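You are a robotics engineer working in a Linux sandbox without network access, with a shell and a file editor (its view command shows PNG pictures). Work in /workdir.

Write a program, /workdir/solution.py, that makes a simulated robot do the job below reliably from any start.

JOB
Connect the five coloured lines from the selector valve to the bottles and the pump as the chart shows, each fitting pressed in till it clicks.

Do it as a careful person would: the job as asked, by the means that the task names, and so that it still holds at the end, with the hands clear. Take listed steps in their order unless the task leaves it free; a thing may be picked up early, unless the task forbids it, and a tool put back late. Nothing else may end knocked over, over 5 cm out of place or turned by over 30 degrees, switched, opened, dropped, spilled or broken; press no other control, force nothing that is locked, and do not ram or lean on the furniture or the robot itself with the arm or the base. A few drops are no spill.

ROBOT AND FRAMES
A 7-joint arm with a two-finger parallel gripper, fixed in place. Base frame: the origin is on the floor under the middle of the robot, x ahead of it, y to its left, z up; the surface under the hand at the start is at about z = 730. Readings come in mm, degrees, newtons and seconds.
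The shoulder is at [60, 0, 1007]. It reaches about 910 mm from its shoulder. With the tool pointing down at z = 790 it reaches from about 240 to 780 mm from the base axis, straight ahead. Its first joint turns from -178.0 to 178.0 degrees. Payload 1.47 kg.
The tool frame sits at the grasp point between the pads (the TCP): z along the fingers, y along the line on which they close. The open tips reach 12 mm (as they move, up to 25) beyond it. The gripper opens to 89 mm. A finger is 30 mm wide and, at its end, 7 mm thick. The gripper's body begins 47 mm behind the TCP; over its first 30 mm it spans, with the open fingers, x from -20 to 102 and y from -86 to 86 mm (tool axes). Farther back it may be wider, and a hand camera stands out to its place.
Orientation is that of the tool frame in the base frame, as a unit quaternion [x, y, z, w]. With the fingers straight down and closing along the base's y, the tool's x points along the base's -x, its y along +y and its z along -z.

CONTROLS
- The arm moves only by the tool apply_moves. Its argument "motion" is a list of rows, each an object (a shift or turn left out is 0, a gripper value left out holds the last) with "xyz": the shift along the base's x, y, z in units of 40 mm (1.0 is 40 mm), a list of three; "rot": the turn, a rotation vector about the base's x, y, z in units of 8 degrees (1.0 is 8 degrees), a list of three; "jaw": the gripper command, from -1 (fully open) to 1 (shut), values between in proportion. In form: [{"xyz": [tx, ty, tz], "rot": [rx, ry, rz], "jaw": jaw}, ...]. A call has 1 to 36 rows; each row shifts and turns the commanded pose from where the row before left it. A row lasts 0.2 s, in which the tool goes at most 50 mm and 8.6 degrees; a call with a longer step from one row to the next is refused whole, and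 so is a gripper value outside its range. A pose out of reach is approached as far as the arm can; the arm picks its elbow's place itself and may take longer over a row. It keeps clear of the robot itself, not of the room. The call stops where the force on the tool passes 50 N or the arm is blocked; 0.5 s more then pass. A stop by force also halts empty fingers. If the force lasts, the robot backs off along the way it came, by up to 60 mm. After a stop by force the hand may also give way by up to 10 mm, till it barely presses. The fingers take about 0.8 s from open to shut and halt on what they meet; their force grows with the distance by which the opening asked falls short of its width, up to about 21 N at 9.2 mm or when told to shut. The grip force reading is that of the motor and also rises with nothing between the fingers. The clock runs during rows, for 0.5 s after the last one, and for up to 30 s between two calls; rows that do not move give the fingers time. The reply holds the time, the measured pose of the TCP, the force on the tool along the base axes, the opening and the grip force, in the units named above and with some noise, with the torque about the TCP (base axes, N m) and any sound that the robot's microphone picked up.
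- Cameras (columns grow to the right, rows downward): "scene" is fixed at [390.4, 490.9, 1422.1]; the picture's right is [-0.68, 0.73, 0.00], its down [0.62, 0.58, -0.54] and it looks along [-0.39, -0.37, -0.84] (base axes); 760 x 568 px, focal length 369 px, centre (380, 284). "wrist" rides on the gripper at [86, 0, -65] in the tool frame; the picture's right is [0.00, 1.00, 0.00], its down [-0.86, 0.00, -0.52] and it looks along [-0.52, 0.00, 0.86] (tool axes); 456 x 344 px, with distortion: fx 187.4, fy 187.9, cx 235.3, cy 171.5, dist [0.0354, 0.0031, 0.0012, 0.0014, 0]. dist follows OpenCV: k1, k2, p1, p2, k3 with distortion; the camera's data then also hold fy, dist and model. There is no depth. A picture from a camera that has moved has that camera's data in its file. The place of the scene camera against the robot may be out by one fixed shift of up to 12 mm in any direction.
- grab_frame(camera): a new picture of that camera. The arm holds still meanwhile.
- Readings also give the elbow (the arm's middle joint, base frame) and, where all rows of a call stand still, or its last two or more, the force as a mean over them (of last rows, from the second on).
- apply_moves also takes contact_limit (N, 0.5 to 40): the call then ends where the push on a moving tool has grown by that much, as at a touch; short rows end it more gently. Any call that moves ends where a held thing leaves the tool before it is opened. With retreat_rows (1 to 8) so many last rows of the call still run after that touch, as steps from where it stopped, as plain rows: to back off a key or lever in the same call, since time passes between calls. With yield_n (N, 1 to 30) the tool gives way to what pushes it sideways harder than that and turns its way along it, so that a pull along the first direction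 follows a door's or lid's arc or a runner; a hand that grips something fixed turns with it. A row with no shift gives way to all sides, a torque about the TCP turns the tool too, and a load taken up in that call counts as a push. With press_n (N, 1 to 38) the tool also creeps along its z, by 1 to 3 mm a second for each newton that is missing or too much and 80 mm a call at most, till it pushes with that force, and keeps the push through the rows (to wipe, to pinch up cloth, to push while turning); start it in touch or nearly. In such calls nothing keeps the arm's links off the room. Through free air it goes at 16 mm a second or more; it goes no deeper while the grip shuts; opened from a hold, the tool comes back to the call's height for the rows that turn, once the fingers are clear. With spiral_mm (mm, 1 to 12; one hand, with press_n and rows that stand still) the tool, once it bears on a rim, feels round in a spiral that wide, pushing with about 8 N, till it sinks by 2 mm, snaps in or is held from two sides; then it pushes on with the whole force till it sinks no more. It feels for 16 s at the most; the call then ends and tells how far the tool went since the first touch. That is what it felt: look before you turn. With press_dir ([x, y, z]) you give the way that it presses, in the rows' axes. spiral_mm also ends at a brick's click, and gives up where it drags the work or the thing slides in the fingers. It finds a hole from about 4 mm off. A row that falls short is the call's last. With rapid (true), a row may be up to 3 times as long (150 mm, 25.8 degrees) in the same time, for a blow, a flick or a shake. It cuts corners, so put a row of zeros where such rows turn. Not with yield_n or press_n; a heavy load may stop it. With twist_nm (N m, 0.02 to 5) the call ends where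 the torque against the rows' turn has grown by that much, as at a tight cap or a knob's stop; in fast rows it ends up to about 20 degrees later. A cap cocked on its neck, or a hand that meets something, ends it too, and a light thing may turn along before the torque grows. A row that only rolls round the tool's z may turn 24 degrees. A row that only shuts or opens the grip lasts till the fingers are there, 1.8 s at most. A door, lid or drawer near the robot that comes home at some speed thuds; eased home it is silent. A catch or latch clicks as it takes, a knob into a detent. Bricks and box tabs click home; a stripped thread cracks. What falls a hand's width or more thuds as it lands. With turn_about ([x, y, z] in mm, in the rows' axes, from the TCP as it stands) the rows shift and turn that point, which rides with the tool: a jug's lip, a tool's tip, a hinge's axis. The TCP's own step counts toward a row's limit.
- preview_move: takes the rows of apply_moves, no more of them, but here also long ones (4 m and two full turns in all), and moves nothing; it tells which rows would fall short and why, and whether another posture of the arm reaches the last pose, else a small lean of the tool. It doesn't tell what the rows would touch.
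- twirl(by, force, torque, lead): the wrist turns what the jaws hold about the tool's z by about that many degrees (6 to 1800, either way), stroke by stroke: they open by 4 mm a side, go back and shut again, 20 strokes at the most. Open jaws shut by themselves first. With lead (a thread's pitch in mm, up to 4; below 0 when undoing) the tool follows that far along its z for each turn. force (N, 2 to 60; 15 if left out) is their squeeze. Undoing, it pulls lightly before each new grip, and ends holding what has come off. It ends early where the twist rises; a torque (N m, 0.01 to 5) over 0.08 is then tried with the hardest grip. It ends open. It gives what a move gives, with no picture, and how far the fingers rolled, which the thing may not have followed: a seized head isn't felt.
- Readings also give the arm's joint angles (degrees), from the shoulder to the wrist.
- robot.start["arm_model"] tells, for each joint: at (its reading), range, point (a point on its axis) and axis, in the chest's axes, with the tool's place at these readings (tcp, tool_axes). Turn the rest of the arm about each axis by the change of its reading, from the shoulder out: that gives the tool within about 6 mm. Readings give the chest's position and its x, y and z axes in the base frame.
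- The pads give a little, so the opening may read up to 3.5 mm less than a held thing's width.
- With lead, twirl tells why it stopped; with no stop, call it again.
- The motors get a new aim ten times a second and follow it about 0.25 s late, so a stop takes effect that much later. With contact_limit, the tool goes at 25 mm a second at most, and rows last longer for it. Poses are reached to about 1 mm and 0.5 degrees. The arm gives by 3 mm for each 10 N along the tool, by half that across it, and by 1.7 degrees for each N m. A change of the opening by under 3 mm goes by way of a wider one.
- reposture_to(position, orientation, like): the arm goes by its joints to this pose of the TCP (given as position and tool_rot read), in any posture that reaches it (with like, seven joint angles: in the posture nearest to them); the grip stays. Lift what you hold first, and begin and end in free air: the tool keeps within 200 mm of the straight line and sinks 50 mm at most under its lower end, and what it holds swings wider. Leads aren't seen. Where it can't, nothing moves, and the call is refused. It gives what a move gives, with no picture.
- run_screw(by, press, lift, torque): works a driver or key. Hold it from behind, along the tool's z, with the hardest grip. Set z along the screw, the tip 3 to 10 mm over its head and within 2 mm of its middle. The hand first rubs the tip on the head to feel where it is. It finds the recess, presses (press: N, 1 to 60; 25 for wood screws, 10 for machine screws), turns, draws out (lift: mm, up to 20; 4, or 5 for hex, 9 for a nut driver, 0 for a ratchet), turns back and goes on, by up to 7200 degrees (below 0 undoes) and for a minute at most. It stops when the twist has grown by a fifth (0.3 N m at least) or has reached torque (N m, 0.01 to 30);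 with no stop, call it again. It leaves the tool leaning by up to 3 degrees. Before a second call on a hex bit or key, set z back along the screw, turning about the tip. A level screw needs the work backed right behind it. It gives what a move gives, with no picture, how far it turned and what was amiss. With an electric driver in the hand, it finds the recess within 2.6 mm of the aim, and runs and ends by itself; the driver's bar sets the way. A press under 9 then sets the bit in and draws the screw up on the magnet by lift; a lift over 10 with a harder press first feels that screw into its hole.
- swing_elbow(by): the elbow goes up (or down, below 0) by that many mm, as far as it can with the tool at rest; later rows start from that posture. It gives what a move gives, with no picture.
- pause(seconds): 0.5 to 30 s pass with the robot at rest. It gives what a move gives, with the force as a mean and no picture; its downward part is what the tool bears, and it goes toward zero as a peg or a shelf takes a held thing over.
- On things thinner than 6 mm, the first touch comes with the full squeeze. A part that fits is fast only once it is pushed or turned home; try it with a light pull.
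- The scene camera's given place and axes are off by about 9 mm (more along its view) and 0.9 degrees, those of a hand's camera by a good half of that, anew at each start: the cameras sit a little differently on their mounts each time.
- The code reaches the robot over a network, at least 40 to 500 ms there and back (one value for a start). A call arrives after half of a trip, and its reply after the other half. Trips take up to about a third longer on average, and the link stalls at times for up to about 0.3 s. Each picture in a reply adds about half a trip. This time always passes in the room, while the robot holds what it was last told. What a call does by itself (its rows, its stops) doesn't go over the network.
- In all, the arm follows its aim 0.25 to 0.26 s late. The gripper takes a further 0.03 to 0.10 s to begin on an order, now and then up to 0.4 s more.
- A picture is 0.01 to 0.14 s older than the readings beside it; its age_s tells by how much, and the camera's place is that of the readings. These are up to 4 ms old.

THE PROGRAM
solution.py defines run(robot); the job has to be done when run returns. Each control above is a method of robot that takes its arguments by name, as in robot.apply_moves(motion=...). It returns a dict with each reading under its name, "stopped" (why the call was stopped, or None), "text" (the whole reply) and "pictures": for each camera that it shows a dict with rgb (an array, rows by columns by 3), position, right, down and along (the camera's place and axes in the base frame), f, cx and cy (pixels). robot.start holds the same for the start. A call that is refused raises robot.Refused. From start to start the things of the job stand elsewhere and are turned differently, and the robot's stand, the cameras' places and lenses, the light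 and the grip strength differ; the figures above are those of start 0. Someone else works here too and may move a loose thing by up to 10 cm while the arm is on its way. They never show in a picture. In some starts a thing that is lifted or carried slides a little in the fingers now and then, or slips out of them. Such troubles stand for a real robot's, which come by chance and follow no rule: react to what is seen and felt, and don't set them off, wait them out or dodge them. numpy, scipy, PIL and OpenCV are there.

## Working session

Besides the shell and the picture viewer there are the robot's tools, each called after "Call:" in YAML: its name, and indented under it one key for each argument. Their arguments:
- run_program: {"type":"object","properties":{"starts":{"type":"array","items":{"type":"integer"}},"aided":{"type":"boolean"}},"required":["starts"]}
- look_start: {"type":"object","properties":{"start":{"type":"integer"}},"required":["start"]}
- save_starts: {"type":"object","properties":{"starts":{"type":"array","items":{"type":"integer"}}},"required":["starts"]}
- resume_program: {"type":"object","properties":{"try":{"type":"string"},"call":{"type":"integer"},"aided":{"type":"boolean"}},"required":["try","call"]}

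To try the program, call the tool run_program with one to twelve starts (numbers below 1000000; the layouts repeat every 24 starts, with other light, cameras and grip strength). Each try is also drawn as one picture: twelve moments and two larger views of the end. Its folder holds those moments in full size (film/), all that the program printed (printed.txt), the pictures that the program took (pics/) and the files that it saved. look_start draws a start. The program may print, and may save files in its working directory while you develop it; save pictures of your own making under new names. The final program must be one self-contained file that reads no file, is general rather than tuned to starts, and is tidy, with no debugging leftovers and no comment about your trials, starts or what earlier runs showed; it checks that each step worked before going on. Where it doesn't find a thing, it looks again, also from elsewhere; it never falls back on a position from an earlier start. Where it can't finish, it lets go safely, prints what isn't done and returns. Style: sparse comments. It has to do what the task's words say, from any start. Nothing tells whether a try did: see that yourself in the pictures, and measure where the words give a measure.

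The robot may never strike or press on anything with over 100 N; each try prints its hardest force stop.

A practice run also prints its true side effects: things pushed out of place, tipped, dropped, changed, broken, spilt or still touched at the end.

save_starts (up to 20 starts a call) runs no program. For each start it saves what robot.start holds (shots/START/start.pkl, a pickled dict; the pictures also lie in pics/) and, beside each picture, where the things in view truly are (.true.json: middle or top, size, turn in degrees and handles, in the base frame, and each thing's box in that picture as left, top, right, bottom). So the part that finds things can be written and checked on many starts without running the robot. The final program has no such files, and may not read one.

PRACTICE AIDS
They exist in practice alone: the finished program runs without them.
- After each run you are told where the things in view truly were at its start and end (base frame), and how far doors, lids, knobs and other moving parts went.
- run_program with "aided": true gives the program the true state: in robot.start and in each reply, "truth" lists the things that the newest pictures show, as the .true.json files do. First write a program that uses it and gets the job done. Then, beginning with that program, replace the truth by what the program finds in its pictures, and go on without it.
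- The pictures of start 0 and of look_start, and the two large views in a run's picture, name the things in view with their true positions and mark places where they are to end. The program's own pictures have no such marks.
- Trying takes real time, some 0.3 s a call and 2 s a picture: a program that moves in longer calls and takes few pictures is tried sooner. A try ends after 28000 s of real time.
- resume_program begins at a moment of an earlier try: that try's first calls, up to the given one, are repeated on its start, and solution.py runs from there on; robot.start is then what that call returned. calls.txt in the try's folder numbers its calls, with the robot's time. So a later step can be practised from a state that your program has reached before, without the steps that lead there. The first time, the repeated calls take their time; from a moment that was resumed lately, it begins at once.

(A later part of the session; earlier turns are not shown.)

```bash
cd /workdir && cat src/30_view.py src/40_ports.py src/50_read.py
```

```text
class Camera:
    """The hand camera. Its mount is a shift from the TCP and a turn, both in its own stated axes."""

    def __init__(self, arm):
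        self.arm = arm
        picture = arm.robot.start["pictures"]["wrist"]
        stated = np.column_stack([picture[k] for k in ("right", "down", "along")])
        self.nominal = np.concatenate([(picture["position"] - arm.position) @ stated, np.zeros(3)])
        self.mount = self.nominal.copy()
        self.place = (picture["position"] - arm.position) @ arm.axes
        self.sight = picture["along"] @ arm.axes
        self.first = View(self, picture)

    def look(self):
        self.arm.note(self.arm.robot.pause(seconds=0.5))
        return View(self, self.arm.robot.grab_frame(camera="wrist")["pictures"]["wrist"])

    def look_at(self, point, distance, yaw, pitch):
        position = point - tool_axes(yaw, pitch) @ (self.place + self.sight * distance)
        self.arm.travel(position, (yaw, pitch, 0.0))
        return self.look()

    def tour(self, aims):
        """Views for those aims of look_at that the arm can reach."""
        for aim in aims:
            try:
                view = self.look_at(*aim)
            except Trouble as e:
                dbg('tour', aim, e)
                continue
            yield view


class View:
    """A white-balanced picture of the hand camera, with the pose that it was taken from."""

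    def __init__(self, camera, picture):
        self.camera = camera
        self.tcp, self.tool, self.opening = camera.arm.position, camera.arm.axes, camera.arm.opening
        self.stated = np.column_stack([picture[k] for k in ("right", "down", "along")])
        self.focal = np.array([picture["f"], picture.get("fy", picture["f"])])
        self.middle = np.array([picture["cx"], picture["cy"]])
        self.dist = np.array(picture.get("dist", np.zeros(5)), float)
        rgb = np.asarray(picture["rgb"], np.float32)
        lit = rgb[(rgb.min(2) > 45) & (rgb.max(2) < 245)]
        cast = lit / lit.mean(1, keepdims=True)
        grey = np.abs(cast - 1).max(1) < 0.12
        self.rgb = rgb / np.median(cast[grey], axis=0) if grey.sum() > 500 else rgb
        self.tints, self.thin = {}, {}

    def tint(self, colour):
        """For each pixel, about 1 where it has a line's colour and 0 where it has not."""
        if colour not in self.tints:
            if colour == "white":
                light = self.rgb.min(2)
                around = cv2.medianBlur(light.clip(0, 255).astype(np.uint8), 45).astype(np.float32)
                tint = (light - around) / np.minimum(0.8 * around, 250 - around).clip(40, None)
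            else:
                chroma = self.rgb - self.rgb.mean(2, keepdims=True)
                paint = PAINT[colour] - np.mean(PAINT[colour])
                astray = np.linalg.norm(np.cross(chroma, unit(paint)), axis=2)
                tint = (chroma @ unit(paint) - 1.5 * np.maximum(astray - 6, 0)) / np.linalg.norm(paint)
            self.tints[colour] = tint.clip(0, 1.2).astype(np.float32)
        return self.tints[colour]

    def ridges(self, colour):
        """The thin parts of a tint."""
        if colour not in self.thin:
            tint = cv2.GaussianBlur(self.tint(colour), (0, 0), 0.8)
            broad = cv2.morphologyEx(tint, cv2.MORPH_OPEN, np.ones((11, 11), np.uint8))
            self.thin[colour] = np.where(self.unblocked() > 0, tint - broad + UNSEEN * broad, UNSEEN)
        return self.thin[colour]

    def pose(self, mount=None):
        mount = self.camera.mount if mount is None else mount
        return self.tcp + self.stated @ mount[:3], self.stated @ turn(mount[3:])

    def project(self, points, mount=None):
        origin, axes = self.pose(mount)
        local = (points - origin) @ axes
        x, y = np.moveaxis(local[..., :2] / np.maximum(local[..., 2:], 1.0), -1, 0).clip(-4, 4)
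        k1, k2, p1, p2, k3 = self.dist
        r2 = x * x + y * y
        gain = 1 + r2 * (k1 + r2 * (k2 + r2 * k3))
        bent = [x * gain + 2 * p1 * x * y + p2 * (r2 + 2 * x * x),
                y * gain + 2 * p2 * x * y + p1 * (r2 + 2 * y * y)]
        return np.stack(bent, -1) * self.focal + self.middle

    def rays(self, pixels):
        """Where the pixels' rays meet the plane one unit before the camera."""
        return cv2.undistortPoints(((np.array(pixels) - self.middle) / self.focal)[:, None], np.eye(3), self.dist)[:, 0]

    def unblocked(self, blocks=()):
        """Mask of the pixels that neither the hand nor the blocks cover."""
        mask = np.ones(self.rgb.shape[:2], np.uint8)
        inner, reach = self.opening / 2 - 1, FINGER_TIP + 1 - 12 * (self.opening / WIDE) ** 3
        boxes = [((-25, 25), (-52, 52), (-60, -44))]
        for s in (-1, 1):
            boxes += [((-16, 16), (s * inner, s * (inner + 14)), (-25, reach)),
                      ((-16, 16), (s * inner * 0.6, s * (inner + 24)), (-48, -12)),
                      ((-8, 8), (s * inner, s * (inner + 50)), (-55, -25))]
        solids = [self.tcp + np.array(list(itertools.product(*box))) @ self.tool.T for box in boxes]
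        for corners in solids + [block.corners() for block in blocks]:
            cv2.fillConvexPoly(mask, cv2.convexHull(self.project(corners).round().astype(np.int32)), 0)
        return mask


class Plan:
    """A view redrawn as seen from above, on the level plane through centre; yaw points up in it."""

    def __init__(self, view, centre, reach, step, yaw=0.0, blocks=()):
        ticks = np.arange(-round(reach / step), round(reach / step) + 1) * step
        self.step, self.yaw = step, yaw
        self.points = centre - ticks[:, None, None] * heading(yaw) + ticks[None, :, None] * heading(yaw - 90)
        self.radius = np.hypot(*np.meshgrid(ticks, ticks))
        self.pixels = view.project(self.points).astype(np.float32)
        self.rgb = self.redraw(view.rgb)
        self.seen = cv2.remap(view.unblocked(blocks), self.pixels, None, cv2.INTER_NEAREST) > 0

    def redraw(self, image):
        return cv2.remap(image, self.pixels, None, cv2.INTER_LINEAR, borderMode=cv2.BORDER_REPLICATE)

    def ring(self, inner, outer):
        ticks = np.arange(-int(outer / self.step), int(outer / self.step) + 1) * self.step
        radius = np.hypot(*np.meshgrid(ticks, ticks))
        return ((radius >= inner) & (radius <= outer)).astype(np.uint8)

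    def ring_mean(self, image, inner, outer):
        kernel = self.ring(inner, outer)
        return cv2.filter2D(image.astype(np.float32), -1, kernel / kernel.sum())


def peaks(score, least, spacing, most=8):
    """Indices of the local maxima of a score, best first, so many cells apart."""
    score, found = score.copy(), []
    while score.max() > least and len(found) < most:
        index = np.unravel_index(score.argmax(), score.shape)
        found.append(index)
        cv2.circle(score, index[::-1], spacing, least - 1, -1)
    return found


def sample(image, pixels, outside=0):
    return map_coordinates(image, np.moveaxis(pixels, -1, 0)[::-1], order=1, cval=outside)


@dataclass(eq=False)
class Port:
    kind: str
    point: np.ndarray
    yaw: float = 0.0
    name: str = ""
    colour: str = ""
    plugged: bool = False


def face_mask(rgb, kind):
    """Pixels in the colour of the face around a port: blue on bottles, beige elsewhere."""
    r, g, b = np.moveaxis(rgb, -1, 0)
    if kind == "bottle":
        return (b > 1.45 * r) & (b > 1.35 * g) & (b > 50)
    glare = (r > 243) & (r > b - 6)
    return ((b < 0.91 * r) | glare) & (b > 0.55 * r) & (g > 0.85 * r) & (g < 1.06 * r) & (r > 90)


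def find_valve(view):
    origin, axes = view.pose()
    level = TABLE + PORT_HEIGHT["valve"]
    plan = Plan(view, origin + axes[:, 2] * (level - origin[2]) / axes[2, 2], 600, 3.0)
    beige = face_mask(plan.rgb, "valve") & plan.seen
    score = plan.ring_mean(beige, 0, 48) - plan.ring_mean(beige | ~plan.seen, 62, 76)
    return [plan.points[index] for index in peaks(score * plan.seen, 0.55, 33)]


def bare_spots(plan, kind):
    """How much of the face's colour each pixel lacks, and how much it looks like a port's middle."""
    mix, gain = ((-1, -1, 2), 1.0) if kind == "bottle" else ((1, 1, -1), 1.4)
    tint = plan.rgb @ np.array(mix, np.float32)
    face = face_mask(plan.rgb, kind) & plan.seen
    if face.sum() < 20:
        return np.zeros_like(tint), np.zeros_like(tint)
    lack = np.clip(gain * (1 - tint / np.median(tint[face])), 0, 1)
    return lack, plan.ring_mean(lack, 0, 2.5) - cv2.dilate(plan.ring_mean(lack, 0, 1), plan.ring(6.8, 7.8))


def find_valve_ports(view, centre, least):
    """Where the valve's five evenly spaced ports appear on the level of centre; empty if they don't."""
    plan = Plan(view, centre, 75, 1.0)
    score = np.maximum(bare_spots(plan, "valve")[1], 0) * plan.seen
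    best = (least, [])
    for first, radius in itertools.product(range(72), PORT_CIRCLE + np.arange(-5, 6)):
        spokes = np.array([radius * heading(first + 72 * k) for k in range(5)])
        total = np.mean([np.roll(score, s[:2].round().astype(int), (0, 1)) for s in spokes], 0) * (plan.radius < 31)
        if total.max() > best[0]:
            best = (total.max(), list(plan.points[np.unravel_index(total.argmax(), total.shape)] + spokes))
    return best[1]


def find_single_ports(view, valve):
    """Bottle caps and the pump's port block around the valve."""
    ports = []
    origin = view.pose()[0]
    for kind in ("bottle", "pump"):
        plan = Plan(view, at_height(valve, TABLE + PORT_HEIGHT[kind]), 380, 1.0)
        face = face_mask(plan.rgb, kind) & plan.seen
        if kind == "bottle":
            shape = plan.ring_mean(face, 0, 24) - plan.ring_mean(face, 36, 44)
        else:
            shape = plan.ring_mean(face, 5, 11) - plan.ring_mean(face, 24, 30)
            ghost = origin + (valve - origin) * (plan.points[0, 0, 2] - origin[2]) / (valve[2] - origin[2])
            shape[np.linalg.norm(plan.points - ghost, axis=2) < 58] = 0
        score = np.where(shape > 0.5, bare_spots(plan, kind)[1], -1)
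        ports += [Port(kind, plan.points[index]) for index in peaks(score * plan.seen, 0.1, 45)]
    return ports


def locate_port(view, kind, near, slack):
    """The middle of a port's mouth on its own level, or None if it does not show plainly."""
    plan = Plan(view, near, slack + 12, 0.4)
    lack, score = bare_spots(plan, kind)
    found = peaks(score * plan.seen * (plan.radius <= slack), 0.3, 100)
    if not found:
        return None
    point = plan.points[found[0]]
    for _ in range(3):
        distance = np.linalg.norm(plan.points - point, axis=2)
        weight = np.clip(lack - 0.25, 0, 0.4) * (distance < 6)
        point = np.tensordot(weight, plan.points, 2) / weight.sum()
    return point if plan.seen[distance < 8].all() else None


def adjust(camera, ports, sightings):
    """Fits the camera's mount and the ports' places to sightings (view, port, pixel)."""
    guess = np.array([port.point for port in ports])

    def misfit(x):
        points = x[6:].reshape(-1, 3)
        errors = [(view.project(points[ports.index(port)], x[:6]) - pixel) / 0.25
                  for view, port, pixel in sightings]
        prior = (x[:6] - camera.nominal) / (6, 6, 12, 1, 1, 1)
        return np.concatenate(errors + [prior, (points - guess).ravel() / 40])

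    fit = least_squares(misfit, np.concatenate([camera.mount, guess.ravel()]), loss="soft_l1", x_scale="jac")
    camera.mount = fit.x[:6]
    for port, point in zip(ports, fit.x[6:].reshape(-1, 3)):
        port.point = point
    return 0.25 * float(np.median(np.abs(fit.fun[:2 * len(sightings)])))


def lettering(text, width, height):
    """Ink of a text, stretched to a size in pixels, with a margin."""
    page = np.zeros((160, 110 * len(text)), np.uint8)
    cv2.putText(page, text, (15, 125), cv2.FONT_HERSHEY_SIMPLEX, 4, 255, 12)
    x, y, w, h = cv2.boundingRect(page)
    ink = cv2.resize(page[y:y + h, x:x + w], (width, height), interpolation=cv2.INTER_AREA)
    return cv2.GaussianBlur(np.pad(ink.astype(np.float32), 3), (0, 0), 1.2)


def likeness(ink, pattern):
    return float(cv2.matchTemplate(ink, pattern, cv2.TM_CCOEFF_NORMED).max())


def read_valve(view, points):
    """The valve's ports, named by the digits beside them."""
    digits = [lettering(d, 12 if d == "1" else 16, 23) for d in "12345"]
    centre, readings = np.mean(points, 0), []
    scale = apart(points[0], centre) / PORT_CIRCLE
    for upright in bearing(points[0] - centre) + 36.0 * np.arange(10):
        inks = [-Plan(view, centre + 0.53 * (p - centre), 10 * scale, scale / 2, upright).rgb[..., 0] for p in points]
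        table = np.array([[likeness(ink, digit) for digit in digits] for ink in inks])
        rows, order = linear_sum_assignment(table, maximize=True)
        readings.append((table[rows, order].mean(), wrap(upright), list(order)))
    dbg('digits', np.sort([r[0] for r in readings])[-2:])
    quality, upright, order = max(readings)
    return [Port("valve", p, upright, str(k + 1)) for p, k in zip(points, order)] if quality > 0.6 else []


def chart_bars(view):
    """The chart's coloured bars from the top down, each as its colour and the rays to its two ends."""
    options = []
    for colour in PAINT:
        count, blobs = cv2.connectedComponents((view.tint(colour) > 0.4).astype(np.uint8))
        options.append([])
        for blob in range(1, count):
            pixels = np.argwhere(blobs == blob)[:, ::-1]
            width, height = np.ptp(pixels, axis=0)
            if width > 30 and height < 0.7 * width and 0.04 < len(pixels) / width ** 2 < 0.2:
                share = (pixels[:, 0] - pixels[:, 0].min()) / width
                options[-1].append((colour, view.rays([pixels[share < 0.12].mean(0), pixels[share > 0.88].mean(0)])))

    def crookedness(bars):
        ends = np.array([rays for _, rays in bars])
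        return np.linalg.svd((ends - ends.mean(0)).transpose(1, 0, 2), compute_uv=False)[:, 1].sum()

    return sorted(min(itertools.product(*options), key=crookedness, default=[]), key=lambda bar: bar[1][0, 1])


def inked_part(ink):
    """The writing cut out of a patch; None if it runs over the patch's edge."""
    x, y, w, h = cv2.boundingRect((ink > (ink.max() + np.median(ink)) / 2).astype(np.uint8))
    whole = min(x, y, ink.shape[1] - x - w, ink.shape[0] - y - h) > 0 and w > 2 * h
    return ink[y:y + h, x:x + w] - np.median(ink) if whole else None


def read_chart(view):
    """The chart's rows as (colour, valve port, picture of the other port's name); empty if unsure."""
    bars = chart_bars(view)
    origin, axes = view.pose()
    ink = (255 - view.rgb[..., 1]).astype(np.float32)
    digits = [[lettering(d, round(w * (0.8 if d == "1" else 1)), h) for w, h in ((13, 20), (15, 23))] for d in "12345"]
    best = (0.68, [])
    for white in range(5 if bars else 0):
        corners = np.float32([(x, row) for row in range(5) if row != white for x in (0, 1)])
        mapping = cv2.findHomography(corners, np.vstack([rays for _, rays in bars]))[0]

        def patch(row, left, right):
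            grid = np.stack(np.meshgrid(np.arange(left, right, 1 / 140), row + np.linspace(-0.62, 0.3, 53)), -1)
            rays = cv2.perspectiveTransform(grid, mapping)
            return sample(ink, view.project(origin + 100 * (rays @ axes[:, :2].T + axes[:, 2])), 255)

        numbers = [patch(row, -0.36, -0.12) for row in range(5)]
        table = np.array([[max(likeness(number, size) for size in digit) for digit in digits] for number in numbers])
        rows, order = linear_sum_assignment(table, maximize=True)
        colours = [colour for colour, _ in bars]
        colours.insert(white, "white")
        words = [inked_part(patch(row, 1.11, 1.98)) for row in rows]
        if table[rows, order].min() > best[0] and all(word is not None for word in words):
            best = (table[rows, order].min(), [(c, str(k + 1), w) for c, k, w in zip(colours, order, words)])
    dbg('chart', best[0], [r[:2] for r in best[1]])
    return best[1]


def label_likeness(view, port, word):
    """How well the label beside a port matches a word's picture."""
    offset, width = LABEL[port.kind]
    plan = Plan(view, port.point + offset * heading(port.yaw), width / 2, width / 100, port.yaw)
    ink = -plan.rgb[31:70, :, 1]
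    return max(likeness(ink, cv2.GaussianBlur(np.pad(cv2.resize(word, size, interpolation=cv2.INTER_AREA), 2), (0, 0), 1))
               for size in itertools.product(range(60, 97, 3), range(14, 29, 2)))
```

```bash
cd /workdir && cat src/60_lines.py src/70_bench.py
```

```text
@dataclass(eq=False)
class Fitting:
    """The middle of a fitting's body, and its axis toward the nose."""
    colour: str
    centre: np.ndarray
    axis: np.ndarray
    quality: float = 0.0

    @property
    def tip(self):
        return self.centre + self.axis * (BODY / 2 + NOSE)

    @property
    def tail(self):
        return self.centre - self.axis * (BODY / 2 + CONE)

    @property
    def dip(self):
        return float(np.degrees(np.arcsin(-self.axis[2])))

    def in_tool(self, position, axes):
        return Fitting(self.colour, (self.centre - position) @ axes, self.axis @ axes)

    def in_room(self, position, axes):
        return Fitting(self.colour, position + axes @ self.centre, axes @ self.axis)

    def outline(self, view, pixels):
        """Signed distances of pixels from the coloured part and from the nose."""
        side = unit(np.cross(self.axis, UP))
        angles = np.radians(np.arange(0, 360, 15))
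        circle = np.outer(np.cos(angles), side) + np.outer(np.sin(angles), np.cross(side, self.axis))
        end = -BODY / 2 - CONE
        rims = np.array([(BODY / 2, NOSE_R), (BODY / 2 + NOSE, NOSE_R), (-BODY / 2, 6.0), (BODY / 2, 6.0),
                         (-BODY / 2, 5.5), (end, 2.9), (end, TUBE_R), (end - 20, TUBE_R)])
        # The underside is in shadow, so the colour shows a little high.
        drawn = view.project(self.centre + UP + rims[:, :1, None] * self.axis + rims[:, 1:, None] * circle)
        angles = angles + np.radians(bearing((drawn[3] - drawn[2]).mean(0)))
        normals = np.array([np.cos(angles), np.sin(angles)])
        support = (drawn.reshape(4, -1, 2) @ normals).max(1)
        distance = ((pixels @ normals)[:, None] - support).max(2)
        return distance[:, 1:].min(1), distance[:, 0]


class Patch:
    """The pixels of a view around a fitting."""

    def __init__(self, view, fitting, blocks):
        self.view = view
        scale = view.focal[0] / max((fitting.centre - view.pose()[0]) @ view.pose()[1][:, 2], 60)
        reach = int(32 * scale)
        pixels = np.mgrid[-reach:reach + 1, -reach:reach + 1].reshape(2, -1).T + view.project(fitting.centre).astype(int)
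        near = np.minimum(*fitting.outline(view, pixels)) < 2 + 4 * scale
        behind = view.project(fitting.tail - np.outer((0, 16), fitting.axis))
        near &= np.linalg.norm(pixels - behind[0], axis=1) < np.linalg.norm(pixels - behind[1], axis=1)
        clear = sample(view.unblocked(blocks), pixels) > 0
        self.usable = (near & clear).sum() > max(0.8 * near.sum(), 60)
        self.pixels = pixels[near & clear]
        self.values = sample(view.tint(fitting.colour), self.pixels)

    def misfit(self, fitting, blur):
        """What is left of the tint after taking out the fitting's silhouette, as a share of the whole."""
        body, nose = (0.5 - 0.5 * np.tanh(d / blur) for d in fitting.outline(self.view, self.pixels))
        shape = body + nose * (1 - body) * {"yellow": 0.3, "white": 0.15}.get(fitting.colour, 0)
        strength = max(shape @ self.values / (shape @ shape + 1e-6), 0.35)
        return (self.values - strength * shape) / (np.linalg.norm(self.values) + 0.1)


def fit_fitting(guess, views, blocks):
    """Moves a fitting until its silhouette matches the views; its quality tells how well it does."""
    def posed(x):
        return Fitting(guess.colour, x[:3], heading(x[3]) * np.cos(np.radians(x[4])) - UP * np.sin(np.radians(x[4])))

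    def misfit(x):
        dip = np.radians(x[4])
        resting = TABLE + max(BODY_R * np.cos(dip) + BODY / 2 * abs(np.sin(dip)), (BODY / 2 + NOSE) * np.sin(dip) + 2)
        prior = [(x[2] - resting) / 30, x[4] / 300, (x[5] - 1.2) / 6]
        return np.concatenate([patch.misfit(posed(x), x[5]) for patch in patches] + [prior])

    x = np.array([*guess.centre, bearing(guess.axis), guess.dip, 1.3])
    for last in (False, False, True):
        patches = [patch for patch in (Patch(view, posed(x), blocks) for view in views) if patch.usable]
        if last or not patches:
            break
        x = x + least_squares(lambda step: misfit(x + step), np.zeros(6), x_scale=(2, 2, 2, 8, 8, 0.2), ftol=1e-3, max_nfev=12).x
    fitting = posed(x)
    fitting.quality = 1 - float(np.median([np.linalg.norm(patch.misfit(fitting, x[5])) for patch in patches] or [1]))
    return fitting


def trace_tube(views, colour, start, direction, length):
    """Follows a tube through the views; each row holds a point on it and how plainly that shows."""
    bends = np.array([np.zeros(3)] + [size * heading(a) for size in (0.12, 0.3) for a in range(0, 360, 45)])
    paths, ways, total = np.array([[[*start, 1.0]]]), direction[None], np.zeros(1)
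    for _ in range(int(length / STRIDE)):
        side = unit(np.cross(ways, (0.02, 0.01, 1.0)))
        ways = unit(ways[:, None] + bends[:, :1] * side[:, None] + bends[:, 1:2] * np.cross(ways, side)[:, None])
        points = paths[:, -1:, :3] + STRIDE * ways
        shown = np.sort([np.log(0.06 + sample(view.ridges(colour), view.project(points), UNSEEN)) for view in views], 0)
        plain = np.minimum(shown.mean(0), shown[-2]) - 0.15 * np.maximum(TABLE - points[..., 2], 0)
        total = (total[:, None] + plain - 3 * (bends ** 2).sum(1)).ravel()
        steps = np.dstack([points, np.exp(plain) - 0.06]).reshape(-1, 4)
        order = np.argsort(-total)[:600]
        keep = order[np.sort(np.unique((steps[order, :3] // 1.5) @ (1e8, 1e4, 1), return_index=True)[1])[:100]]
        paths = np.concatenate([paths[keep // len(bends)], steps[keep, None]], 1)
        ways, total = ways.reshape(-1, 3)[keep], total[keep]
    return paths[0, 1:]


class Survey:
    """The fittings that lie on the table and their tubes, from several views."""

    def __init__(self, views, bench, free_ends):
        self.views, blocks = views, bench.blocks
        self.plans = [Plan(view, bench.place(-130, 0, BODY_R), 420, 1.6, blocks=blocks) for view in views]
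        space = bench.place(*np.mgrid[-320:100:5, -360:360:5, 2:200:5].reshape(3, -1, 1))
        self.space = space[np.min([block.distance(space) for block in blocks], 0) > 8]
        self.hanging = Cloud(np.vstack([np.zeros((1, 3))] + [
            points[points[:, 2] > TABLE + 15] for points, _ in self.carve(set(COLOURS) - set(free_ends))]))
        self.fittings, self.tubes = {}, {}
        for colour, count in free_ends.items():
            guesses = self.guesses(colour)
            found = [fit_fitting(guess, views, blocks) for guess in guesses[:count + 1]]
            self.fittings[colour] = []
            for fitting in sorted(found, key=lambda f: -f.quality):
                if fitting.quality > 0.55 and all(apart(fitting.centre, f.centre) > 12 for f in self.fittings[colour]):
                    self.fittings[colour].append(fitting)
            ends = self.fittings[colour] = self.fittings[colour][:count]
            traces = [trace_tube(views, colour, end.tail, -end.axis, TUBE / max(len(ends), 1)) for end in ends or guesses[:1]]
            self.tubes[colour] = np.vstack([np.zeros((0, 3))] + [plain_part(trace)[:, :3] for trace in traces])

    def carve(self, colours):
        """For each colour, the points at which all views that see them show its tube, and how plainly."""
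        pixels = [view.project(self.space) for view in self.views] if colours else []
        seen = np.array([sample(view.unblocked(), p) > 0 for view, p in zip(self.views, pixels)])
        for colour in colours:
            shown = np.array([sample(cv2.dilate(view.ridges(colour), None), p) for view, p in zip(self.views, pixels)])
            votes = ((shown > 0.25) & seen).sum(0)
            keep = (votes >= 2 + (colour == "white")) & (votes > 0.7 * seen.sum(0))
            keep[keep] = KDTree(self.space[keep]).query_ball_point(self.space[keep], 16, return_length=True) > 3
            yield self.space[keep], shown.sum(0)[keep]

    def whole_tube(self, colour):
        """A tube traced both ways from where it shows best."""
        points, shown = next(self.carve([colour]))
        if len(points) < 10:
            raise Trouble("it is nowhere to be seen")
        tubes = []
        for _ in range(5):
            seed = points[shown.argmax()]
            distance = np.linalg.norm(points - seed, axis=1)
            along = np.linalg.svd(points[distance < 25] - seed)[2][0]
            back, forth = (plain_part(trace_tube(self.views, colour, seed, way, TUBE + STUB)) for way in (-along, along))
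            tube = np.vstack([back[::-1], [*seed, 0], forth])
            tubes += [tube[first:first + int((TUBE + STUB) / STRIDE)] for first in range(len(back) + 1)]
            shown = shown * (distance > 50)
        return max(tubes, key=lambda tube: (tube[:, 3] - 0.17).sum() + apart(tube[0], tube[-1]) / 40)[:, :3]

    def guesses(self, colour):
        """Thick places of that colour with a tube leading off, the likeliest first."""
        plan, seen = self.plans[0], np.array([plan.seen for plan in self.plans])
        layers = np.sqrt([plan.redraw(view.tint(colour)) for plan, view in zip(self.plans, self.views)])
        tint = ((layers * seen).sum(0) / seen.sum(0).clip(1, None)).astype(np.float32) ** 2
        offsets = plan.points[:41, :41] - plan.points[20, 20]
        yaws, scores = range(0, 180, 15), []
        for yaw in yaws:
            along, across = np.abs(offsets @ heading(yaw)), np.abs(offsets @ heading(yaw + 90))
            body = (along < 12) & (across < 6)
            around = (along < 24) & (across < 13) & ~body
            scores.append(cv2.filter2D(tint, -1, body / body.sum() - 1.5 * around / around.sum()))
        scores, guesses = np.dstack(scores), []
        for index in peaks(scores.max(2), 0.1, 15, 14):
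            centre, along = plan.points[index], heading(yaws[scores[index].argmax()])
            plain = [np.percentile(trace_tube(self.views, colour, centre + 16 * way, way, 66)[2:, 3], 35) for way in (-along, along)]
            if max(plain) > 0.17:
                axis = along if plain[0] > plain[1] else -along
                guesses.append(Fitting(colour, centre + 2 * axis, axis, scores[index].max()))
        return guesses

    def others(self, colour):
        """Points on the tubes of the other colours, where they are down on the table."""
        points = np.vstack([np.zeros((1, 3))] + [tube for c, tube in self.tubes.items() if c != colour])
        return points[points[:, 2] < TABLE + 22]

    def clutter(self, fitting):
        """The hanging tubes and the other fittings, as obstacles."""
        return [self.hanging] + [Block(f.centre, f.centre[2] + BODY_R, 4.5, (15, 0), bearing(f.axis))
                                 for ends in self.fittings.values() for f in ends if f is not fitting]

    def cover(self, colour, points):
        """How strongly another line's colour shows on top of these points."""
        def shown(c):
            return np.median([sample(view.tint(c), view.project(points)) for view in self.views], 0)

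        return max((shown(other) - shown(colour)).max(initial=0) for other in self.tubes)


def plain_part(trace):
    """A traced tube up to where it fades."""
    return trace[:np.argmax(np.cumsum(np.append(0, np.minimum(trace[:, 3], 0.3) - 0.15)))]


class Bench:
    """What stands on the bench, found by looking."""

    def __init__(self, arm, camera):
        self.arm, self.camera = arm, camera
        self.sightings = []
        self.ports = self.seek_valve()
        self.valve_ports = list(self.ports)
        spoke = bearing(self.ports[0].point - self.valve)
        self.calibrate()
        self.yaw = wrap(self.ports[0].yaw + bearing(self.ports[0].point - self.valve) - spoke)
        self.seek_single_ports(self.seek_chart())
        self.blocks = self.obstacles()
        arm.blocks = list(self.blocks)

    @property
    def valve(self):
        return np.mean([port.point for port in self.valve_ports], 0)

    def place(self, ahead, left, height=0.0):
        """A point given from the valve's foot, along the bench's axes."""
        return at_height(self.valve + ahead * heading(self.yaw) + left * heading(self.yaw + 90), TABLE + height)

    def seek_valve(self):
        arm, level = self.arm, TABLE + PORT_HEIGHT["valve"]
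        yaws = arm.outward(arm.position) + np.array([0, -30, 30, -60, -15, 15, 60, -90])
        for view in self.camera.tour((at_height(arm.kinematics.shoulder + 540 * heading(y), level), 400, y, 31)
                                     for y in yaws):
            guesses = [g for g in find_valve(view) if find_valve_ports(view, g, 0.1)]
            dbg('valve?', guesses)
            for guess in guesses:
                for close in self.camera.tour([(guess, 215, arm.outward(guess), 31)]):
                    points = find_valve_ports(close, guess, 0.3)
                    ports = read_valve(close, points) if points else []
                    if ports:
                        self.sight(close, ports)
                        return ports
        raise Trouble("the selector valve was not found")

    def sight(self, view, ports, offset=0.0):
        seen = []
        for port in ports:
            point = locate_port(view, port.kind, port.point + offset, 8)
            if point is not None:
                self.sightings.append((view, port, view.project(point)))
                seen.append(port)
        return seen

    def calibrate(self):
        """Views the valve from several sides, which pins down both it and the camera's mount."""
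        good, outward = 0, self.arm.outward(self.valve)
        sides = ((235, 75, 12), (330, 0, 25), (235, -85, 12), (240, 0, 68), (240, 35, 45), (240, -35, 45), (220, 0, 15))
        for view in self.camera.tour((self.valve, far, outward + swing, pitch) for far, swing, pitch in sides):
            points = find_valve_ports(view, self.valve, 0.2)
            if points and len(self.sight(view, self.ports, np.mean(points, 0) - self.valve)) >= 3:
                good += 1
                scatter = adjust(self.camera, self.ports, self.sightings)
                dbg('calib', len(self.sightings), round(scatter, 3), self.camera.mount - self.camera.nominal, self.valve, round(apart(self.valve, self.ports[0].point), 2))
                if good >= 4 and scatter < 0.5:
                    return
        raise Trouble("the valve's ports could not be measured")

    def seek_chart(self):
        """Gives each valve port its colour; returns, for each colour, a picture of its other port's name."""
        spots = ((190, -110), (200, -180), (260, -90), (140, -110), (200, -10), (320, -90), (200, -290), (200, 120))
        points = [self.place(*spot, 30) for spot in spots]
        for view in self.camera.tour((point, 380, self.arm.outward(point), 79) for point in points):
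            rows = read_chart(view)
            if rows:
                for port in self.valve_ports:
                    port.colour = next(colour for colour, number, _ in rows if number == port.name)
                return {colour: word for colour, _, word in rows}
        raise Trouble("the chart could not be read")

    def seek_single_ports(self, words):
        spots = ((-110, 0), (-110, -170), (-110, 170), (-220, -100), (-220, 100), (-30, 0))
        for view in self.camera.tour((self.place(*spot, 60), 370, self.yaw, 31) for spot in spots):
            self.sight(view, self.ports)
            for port in sorted(find_single_ports(view, self.valve), key=lambda p: p.point @ heading(self.yaw + 90)):
                if min(apart(port.point, known.point) for known in self.ports) > 30:
                    self.inspect(port, view, words)
            if len(self.ports) == 2 * len(words):
                scatter = adjust(self.camera, self.ports, self.sightings)
                dbg('calib', len(self.sightings), round(scatter, 3), self.camera.mount - self.camera.nominal, self.valve, round(apart(self.valve, self.ports[0].point), 2))
                dbg([(p.colour, ((p.point - self.valve) @ turn(self.yaw * UP)).round(1).tolist()) for p in self.ports[5:]])
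                return
        raise Trouble("the bottles and the pump were not all found")

    def inspect(self, port, view, words):
        """Measures a port from close by, and keeps it if the chart names its label."""
        yaw = self.arm.outward(port.point)
        for close in self.camera.tour([(port.point - 25 * heading(yaw), 175, yaw, 31)]):
            point = locate_port(close, port.kind, port.point, 12)
            if point is None:
                dbg('false port', port)
                return
            port.point, port.yaw, port.name = point, self.yaw, port.kind
            match, port.colour = max((label_likeness(close, port, word), colour) for colour, word in words.items())
            dbg('label', port.kind, port.colour, round(match, 2))
            if match > 0.72 and sum(known.colour == port.colour for known in self.ports) < 2:
                self.ports.append(port)
                self.sight(view, [port])
                self.sight(close, self.ports)

    def obstacles(self):
        ahead, valve = heading(self.yaw), self.valve
        blocks = [Block(valve, valve[2], 50), Block(valve, TABLE + 36, 0, (56, 56), self.yaw)]
        for port in self.ports:
            point, top = port.point, port.point[2]
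            if port.kind == "pump":
                blocks += [Block(point, top, 0, (13, 17), self.yaw),
                           Block(point + 51 * ahead, top, 0, (40, 29), self.yaw)]
            elif port.kind == "bottle":
                blocks += [Block(point, top, 28), Block(point + 32 * ahead, top, 0, (7, 9), self.yaw),
                           Block(point, TABLE + 6, 0, (40, 37), self.yaw)]
        return blocks
```

```bash
cd /workdir && cat src/75_plan.py
```

```text
def grasp_pose(fitting, grip):
    """The pads on the body's sides, behind its shoulder and clear of the table; camera on the tube's side."""
    lean, roll = grip
    stance = np.array([bearing(-fitting.axis), np.clip(fitting.dip - lean, -26, 10), roll])
    axes = tool_axes(*stance)
    normal = unit(np.cross(fitting.axis, axes[:, 1]))
    position = fitting.centre + fitting.axis * (BODY / 2 - 2.5) - 5 * normal - axes @ (-FINGER_HALF, 0, FINGER_TIP)
    lowest = position[2] - np.abs(axes[2]) @ (FINGER_HALF, AJAR / 2 + 7, FINGER_TIP)
    return position + normal * max(TABLE + 0.5 - lowest, 0) / normal[2], stance


def over_port(held, port, yaw, height):
    """The pose that holds the fitting upright with its tip that high over the port."""
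    stance = np.array([yaw, np.degrees(np.arctan2(-held.axis[0], held.axis[2])), 0.0])
    return port.point + height * UP - tool_axes(*stance) @ held.tip, stance


@dataclass(eq=False)
class Move:
    """A fitting, its port, how the fingers take it, and the stops on the way."""
    fitting: Fitting
    port: Port
    grip: tuple
    stops: list
    cost: float
    landing: np.ndarray


class Planner:
    """Chooses which fitting goes where, and by a way that leaves the line's other end easy to pick up."""

    def __init__(self, arm, bench, survey):
        self.arm, self.bench, self.survey = arm, bench, survey
        self.balls = np.vstack([finger_balls(AJAR), hand_balls(AJAR)])
        # Where the lines lie at first there is certainly table.
        lying = np.vstack(list(survey.tubes.values())) @ turn(bench.yaw * UP)
        low, high = np.percentile(lying, (1, 99), axis=0)
        self.zone = Block(turn(bench.yaw * UP) @ (low + high) / 2, TABLE, 0, (high - low)[:2] / 2 + (0, 30), bench.yaw)

    def room(self, position, stance, clutter=()):
        return clearance(self.arm.blocks + list(clutter), self.balls, position, tool_axes(*stance))

    def clear(self, stops, least=12, clutter=()):
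        return all(self.room(*pose, clutter) > least for pose in waypoints(stops, 20, 8))

    def merit(self, colour, spots, anchor):
        """How well a fitting could be picked up at each spot, with its tube leading toward the anchor."""
        line = spots[:, None] + unit(at_height(anchor - spots, 0))[:, None] * np.array([0, 20, 70, 120])[:, None]
        tall = np.min([block.beside(line) for block in self.bench.blocks if block.top > TABLE + 20], 0)
        tall = np.minimum(tall, self.survey.hanging.beside(line))
        margin = np.minimum((tall - (40, 45, 50, 30)).min(1), -self.zone.beside(spots) - 10)
        free = KDTree(self.survey.others(colour)[:, :2]).query(line[:, :2, :2])[0].min(1)
        return np.minimum(margin, 35 + 0.1 * margin) + 0.8 * np.minimum(free, 30)

    def best_spot(self, colour, anchor, distance, former):
        spots = at_height(anchor + distance * heading(np.arange(0, 360, 2)), TABLE + BODY_R)
        return spots[(self.merit(colour, spots, anchor) - 0.1 * np.abs(apart(spots, former) - 130)).argmax()]

    def grasp(self, fitting, grips, original=None):
        """The first of the grips that leaves the hand room, and a cost; the grip is None if none does."""
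        poses = [grasp_pose(fitting, grip) for grip in grips]
        clutter = self.survey.clutter(original or fitting)
        rooms = [min(self.room(p + UP * h, s, clutter) for h in (0, 30, 60, 100)) for p, s in poses]
        best = int(np.argmax(np.minimum(rooms, 5)))
        body = fitting.centre + np.outer((-12, -6, 0, 6), fitting.axis)
        covered = self.survey.cover(fitting.colour, body + BODY_R * UP) > 0.15 or self.survey.hanging.beside(body).min() < 28
        if rooms[best] < (-1 if original else 1) or covered and not original:
            return None, np.inf
        position, stance = poses[best]
        heels = position + np.array([(10, y, FINGER_TIP) for y in (-16, -10, 10, 16)]) @ tool_axes(*stance).T
        underfoot = apart(self.survey.others(fitting.colour)[:, None], heels).min() < 6
        return grips[best], 2 * max(8 - rooms[best], 0) + 12 * underfoot

    def plug_yaws(self, held, port):
        """Directions from which hand and arm can get at the port, best first."""
        blocks, rated = self.arm.blocks, []
        for yaw in self.bench.yaw + np.arange(-70, 36, 7):
            position, stance = over_port(held, port, yaw, -NOSE)
            axes = tool_axes(*stance)
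            taller = [block for block in blocks if block.top > port.point[2] + 2]
            room = min(clearance(taller, finger_balls(AJAR), position, axes) + 3,
                       clearance(blocks, hand_balls(AJAR), position, axes))
            strain = self.arm.kinematics.postures(position, axes, blocks)[1] if room > 3 else []
            if len(strain):
                rated.append((min(strain) / 20 - min(room, 13) + 0.03 * abs(yaw - self.bench.yaw), yaw))
        return [yaw for _, yaw in sorted(rated)]

    def run_in(self, held, port):
        """The last stops before a port: the hand tips up, in the arm's plane or the port's, and comes in from the front."""
        for yaw, back in itertools.product(self.plug_yaws(held, port)[:5], (90, 60, 30, 0)):
            end = over_port(held, port, yaw, 10)
            fronts = end[0] - back * heading(yaw) + np.outer(range(12, 140, 15), UP)
            outward, pitch = self.arm.outward(fronts[0]), end[1][1]
            for tipped in ((outward, pitch, 0), (outward, min(pitch, 58), 0), (yaw, pitch, 0)):
                stances = np.array([(tipped[0], 25, 0), tipped, end[1]])
                stops = next(filter(self.clear, ([(front, stance) for stance in stances] for front in fronts)), None)
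                if stops and self.arm.can_pass(stops + [end]):
                    return stops + [end]
        return []

    def detours(self, lifted, towing):
        """Pairs of stops to choose from. By way of a high first stop, a line can be turned end for end."""
        def grid(*ticks):
            points = np.array([self.bench.place(*p) for p in itertools.product(*ticks)])
            return points[np.abs(apart(points, self.arm.kinematics.shoulder) - 510) < 210]

        def upright(points):
            return np.outer(self.arm.outward(points), (1, 0, 0))

        lows = grid(range(-320, -90, 35), range(-385, 386, 35), (80, 150, 220))
        highs = grid((-320, -270, -220), range(-240, 241, 60), [390])[:None if towing else 0]
        firsts = np.repeat(highs, len(lows), 0)
        seconds = np.tile(lows, (len(highs) + 1, 1))
        return [(np.vstack([(lifted[0] + lows) / 2, firsts]), np.vstack([(lifted[1] + upright(lows)) / 2, upright(firsts)])),
                (seconds, upright(seconds))]

    def towing(self, held, poses, spots, pinned):
        """Where the other end gets to as the hand goes through the poses, how far it is dragged, and the most slack."""
        dragged = slack = 0.0
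        rise = np.degrees(np.arcsin(held.axis[2]))
        for position, stance in poses:
            ahead, pitch = heading(stance[..., 0]), np.radians(stance[..., 1:2])
            slope = pitch + np.radians(rise)
            bend = position + ahead * (FINGER_TIP * np.sin(pitch) + STUB * np.cos(slope)) + UP * (0.8 * STUB * np.sin(slope) - 15)
            height, distance = (bend - spots)[:, 2], apart(bend, spots) + 1e-6
            far, near = (np.sqrt(np.maximum(length ** 2 - height ** 2, 1)) for length in (TAUT, SLACK))
            dragged, slack = dragged + np.maximum(distance - far, 0), np.maximum(slack, TAUT - np.hypot(height, distance))
            if not pinned:
                spots = spots + at_height(spots - bend, 0) * (np.clip(distance, near, far) / distance - 1)[:, None]
        return spots, dragged, slack

    def move(self, fitting, port, partner):
        """The best way to take a fitting to a port; None if there is none."""
        arm, survey = self.arm, self.survey
        grip, cost = self.grasp(fitting, LOW_GRIPS if port.kind == "valve" else HIGH_GRIPS)
        if grip is None:
            return None
        position, stance = grasp_pose(fitting, grip)
        stance[0] = arm.natural(stance[0], position)
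        held = fitting.in_tool(position, tool_axes(*stance))
        run_in = self.run_in(held, port)
        if not run_in or not arm.postures(position, stance).size:
            return None
        lifted = (position + 45 * UP, stance)
        vias = self.detours(lifted, not partner.plugged)
        stops = [lifted] + vias + run_in
        poses = [(p + (q - p) * share, s + (t - s) * share) for (p, s), (q, t) in zip(stops, stops[1:])
                 for share in np.linspace(0.1, 1, 10)]
        costs = 0.03 * sum(np.linalg.norm(q - p, axis=-1) for (p, _), (q, _) in zip(stops, stops[1:]))
        if partner.plugged:
            spots, dragged, _ = self.towing(held, poses, np.tile(partner.point + STUB * UP, (len(costs), 1)), True)
            costs += dragged + np.maximum(np.linalg.norm(vias[1][0] - partner.point, axis=1) - 280, 0)
        else:
            other = [f.centre for f in survey.fittings[fitting.colour] if f is not fitting]
            start = other[0] if other else np.vstack([fitting.centre, survey.tubes[fitting.colour]])[-1]
            spots, dragged, slack = self.towing(held, poses, np.tile(at_height(start, TABLE + BODY_R), (len(costs), 1)), False)
            tube = vias[1][0] + (spots - vias[1][0]) * np.linspace(0.1, 0.9, 9)[:, None, None]
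            snags = np.min([block.distance(tube) for block in self.bench.blocks], (0, 1)) < 15
            costs += 0.6 * np.maximum(slack - 50, 0) + 0.03 * dragged + 40 * snags - self.merit(fitting.colour, spots, port.point)
            cost += 40 * (survey.cover(fitting.colour, survey.tubes[fitting.colour]) > 0.12) + 25 * (port.kind == "valve")
        least = min(12, self.room(*lifted, [survey.hanging]) - 1)
        for _ in range(40):
            index = costs.argmin()
            stops = [lifted] + [(p[index], s[index]) for p, s in vias] + run_in
            if (self.clear(stops[:3], least, [survey.hanging]) and self.clear(stops[2:4])
                    and arm.can_pass([(position, stance)] + stops)):
                return Move(fitting, port, grip, stops, cost + costs[index], spots[index])
            costs += sum(weight * (p == p[index]).all(1) for weight, (p, _) in zip((5, 100), vias))
        return None

    def pinch(self, colour, tube, clutter):
        """The first point of a tube at which the hand has room to pinch it, as its index and the pose."""
        others = self.survey.others(colour)
        for index in range(7, len(tube) - 2, 2):
            point = tube[index] if tube[index, 2] > TABLE + 9 else at_height(tube[index], TABLE + TUBE_R)
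            if apart(others, point).min() < 20 or self.survey.hanging.beside(point) < 28:
                continue
            along = bearing(tube[index + 2] - tube[index - 2])
            rolls = (0, 25, -25) if point[2] > TABLE + 12 else (0, 6, -6)
            for roll, swing, pitch, back in itertools.product(rolls, (0, 25, -25), (0, 20, -20), (0, 180)):
                stance = np.array([self.arm.natural(along + swing + back, point), pitch, roll])
                axes = tool_axes(*stance)
                position = point - axes @ (-0.6 * np.sign(pitch) * FINGER_HALF, 0, 0.6 * FINGER_TIP)
                position[2] = max(position[2], TABLE + 0.2 + np.abs(axes[2]) @ (FINGER_HALF, AJAR / 2 + 7, FINGER_TIP))
                if (all(self.room(position + h * UP, stance, clutter) > 3 for h in range(0, 150, 20))
                        and self.arm.postures(position, stance).size):
                    return index, position, stance
        return None
```

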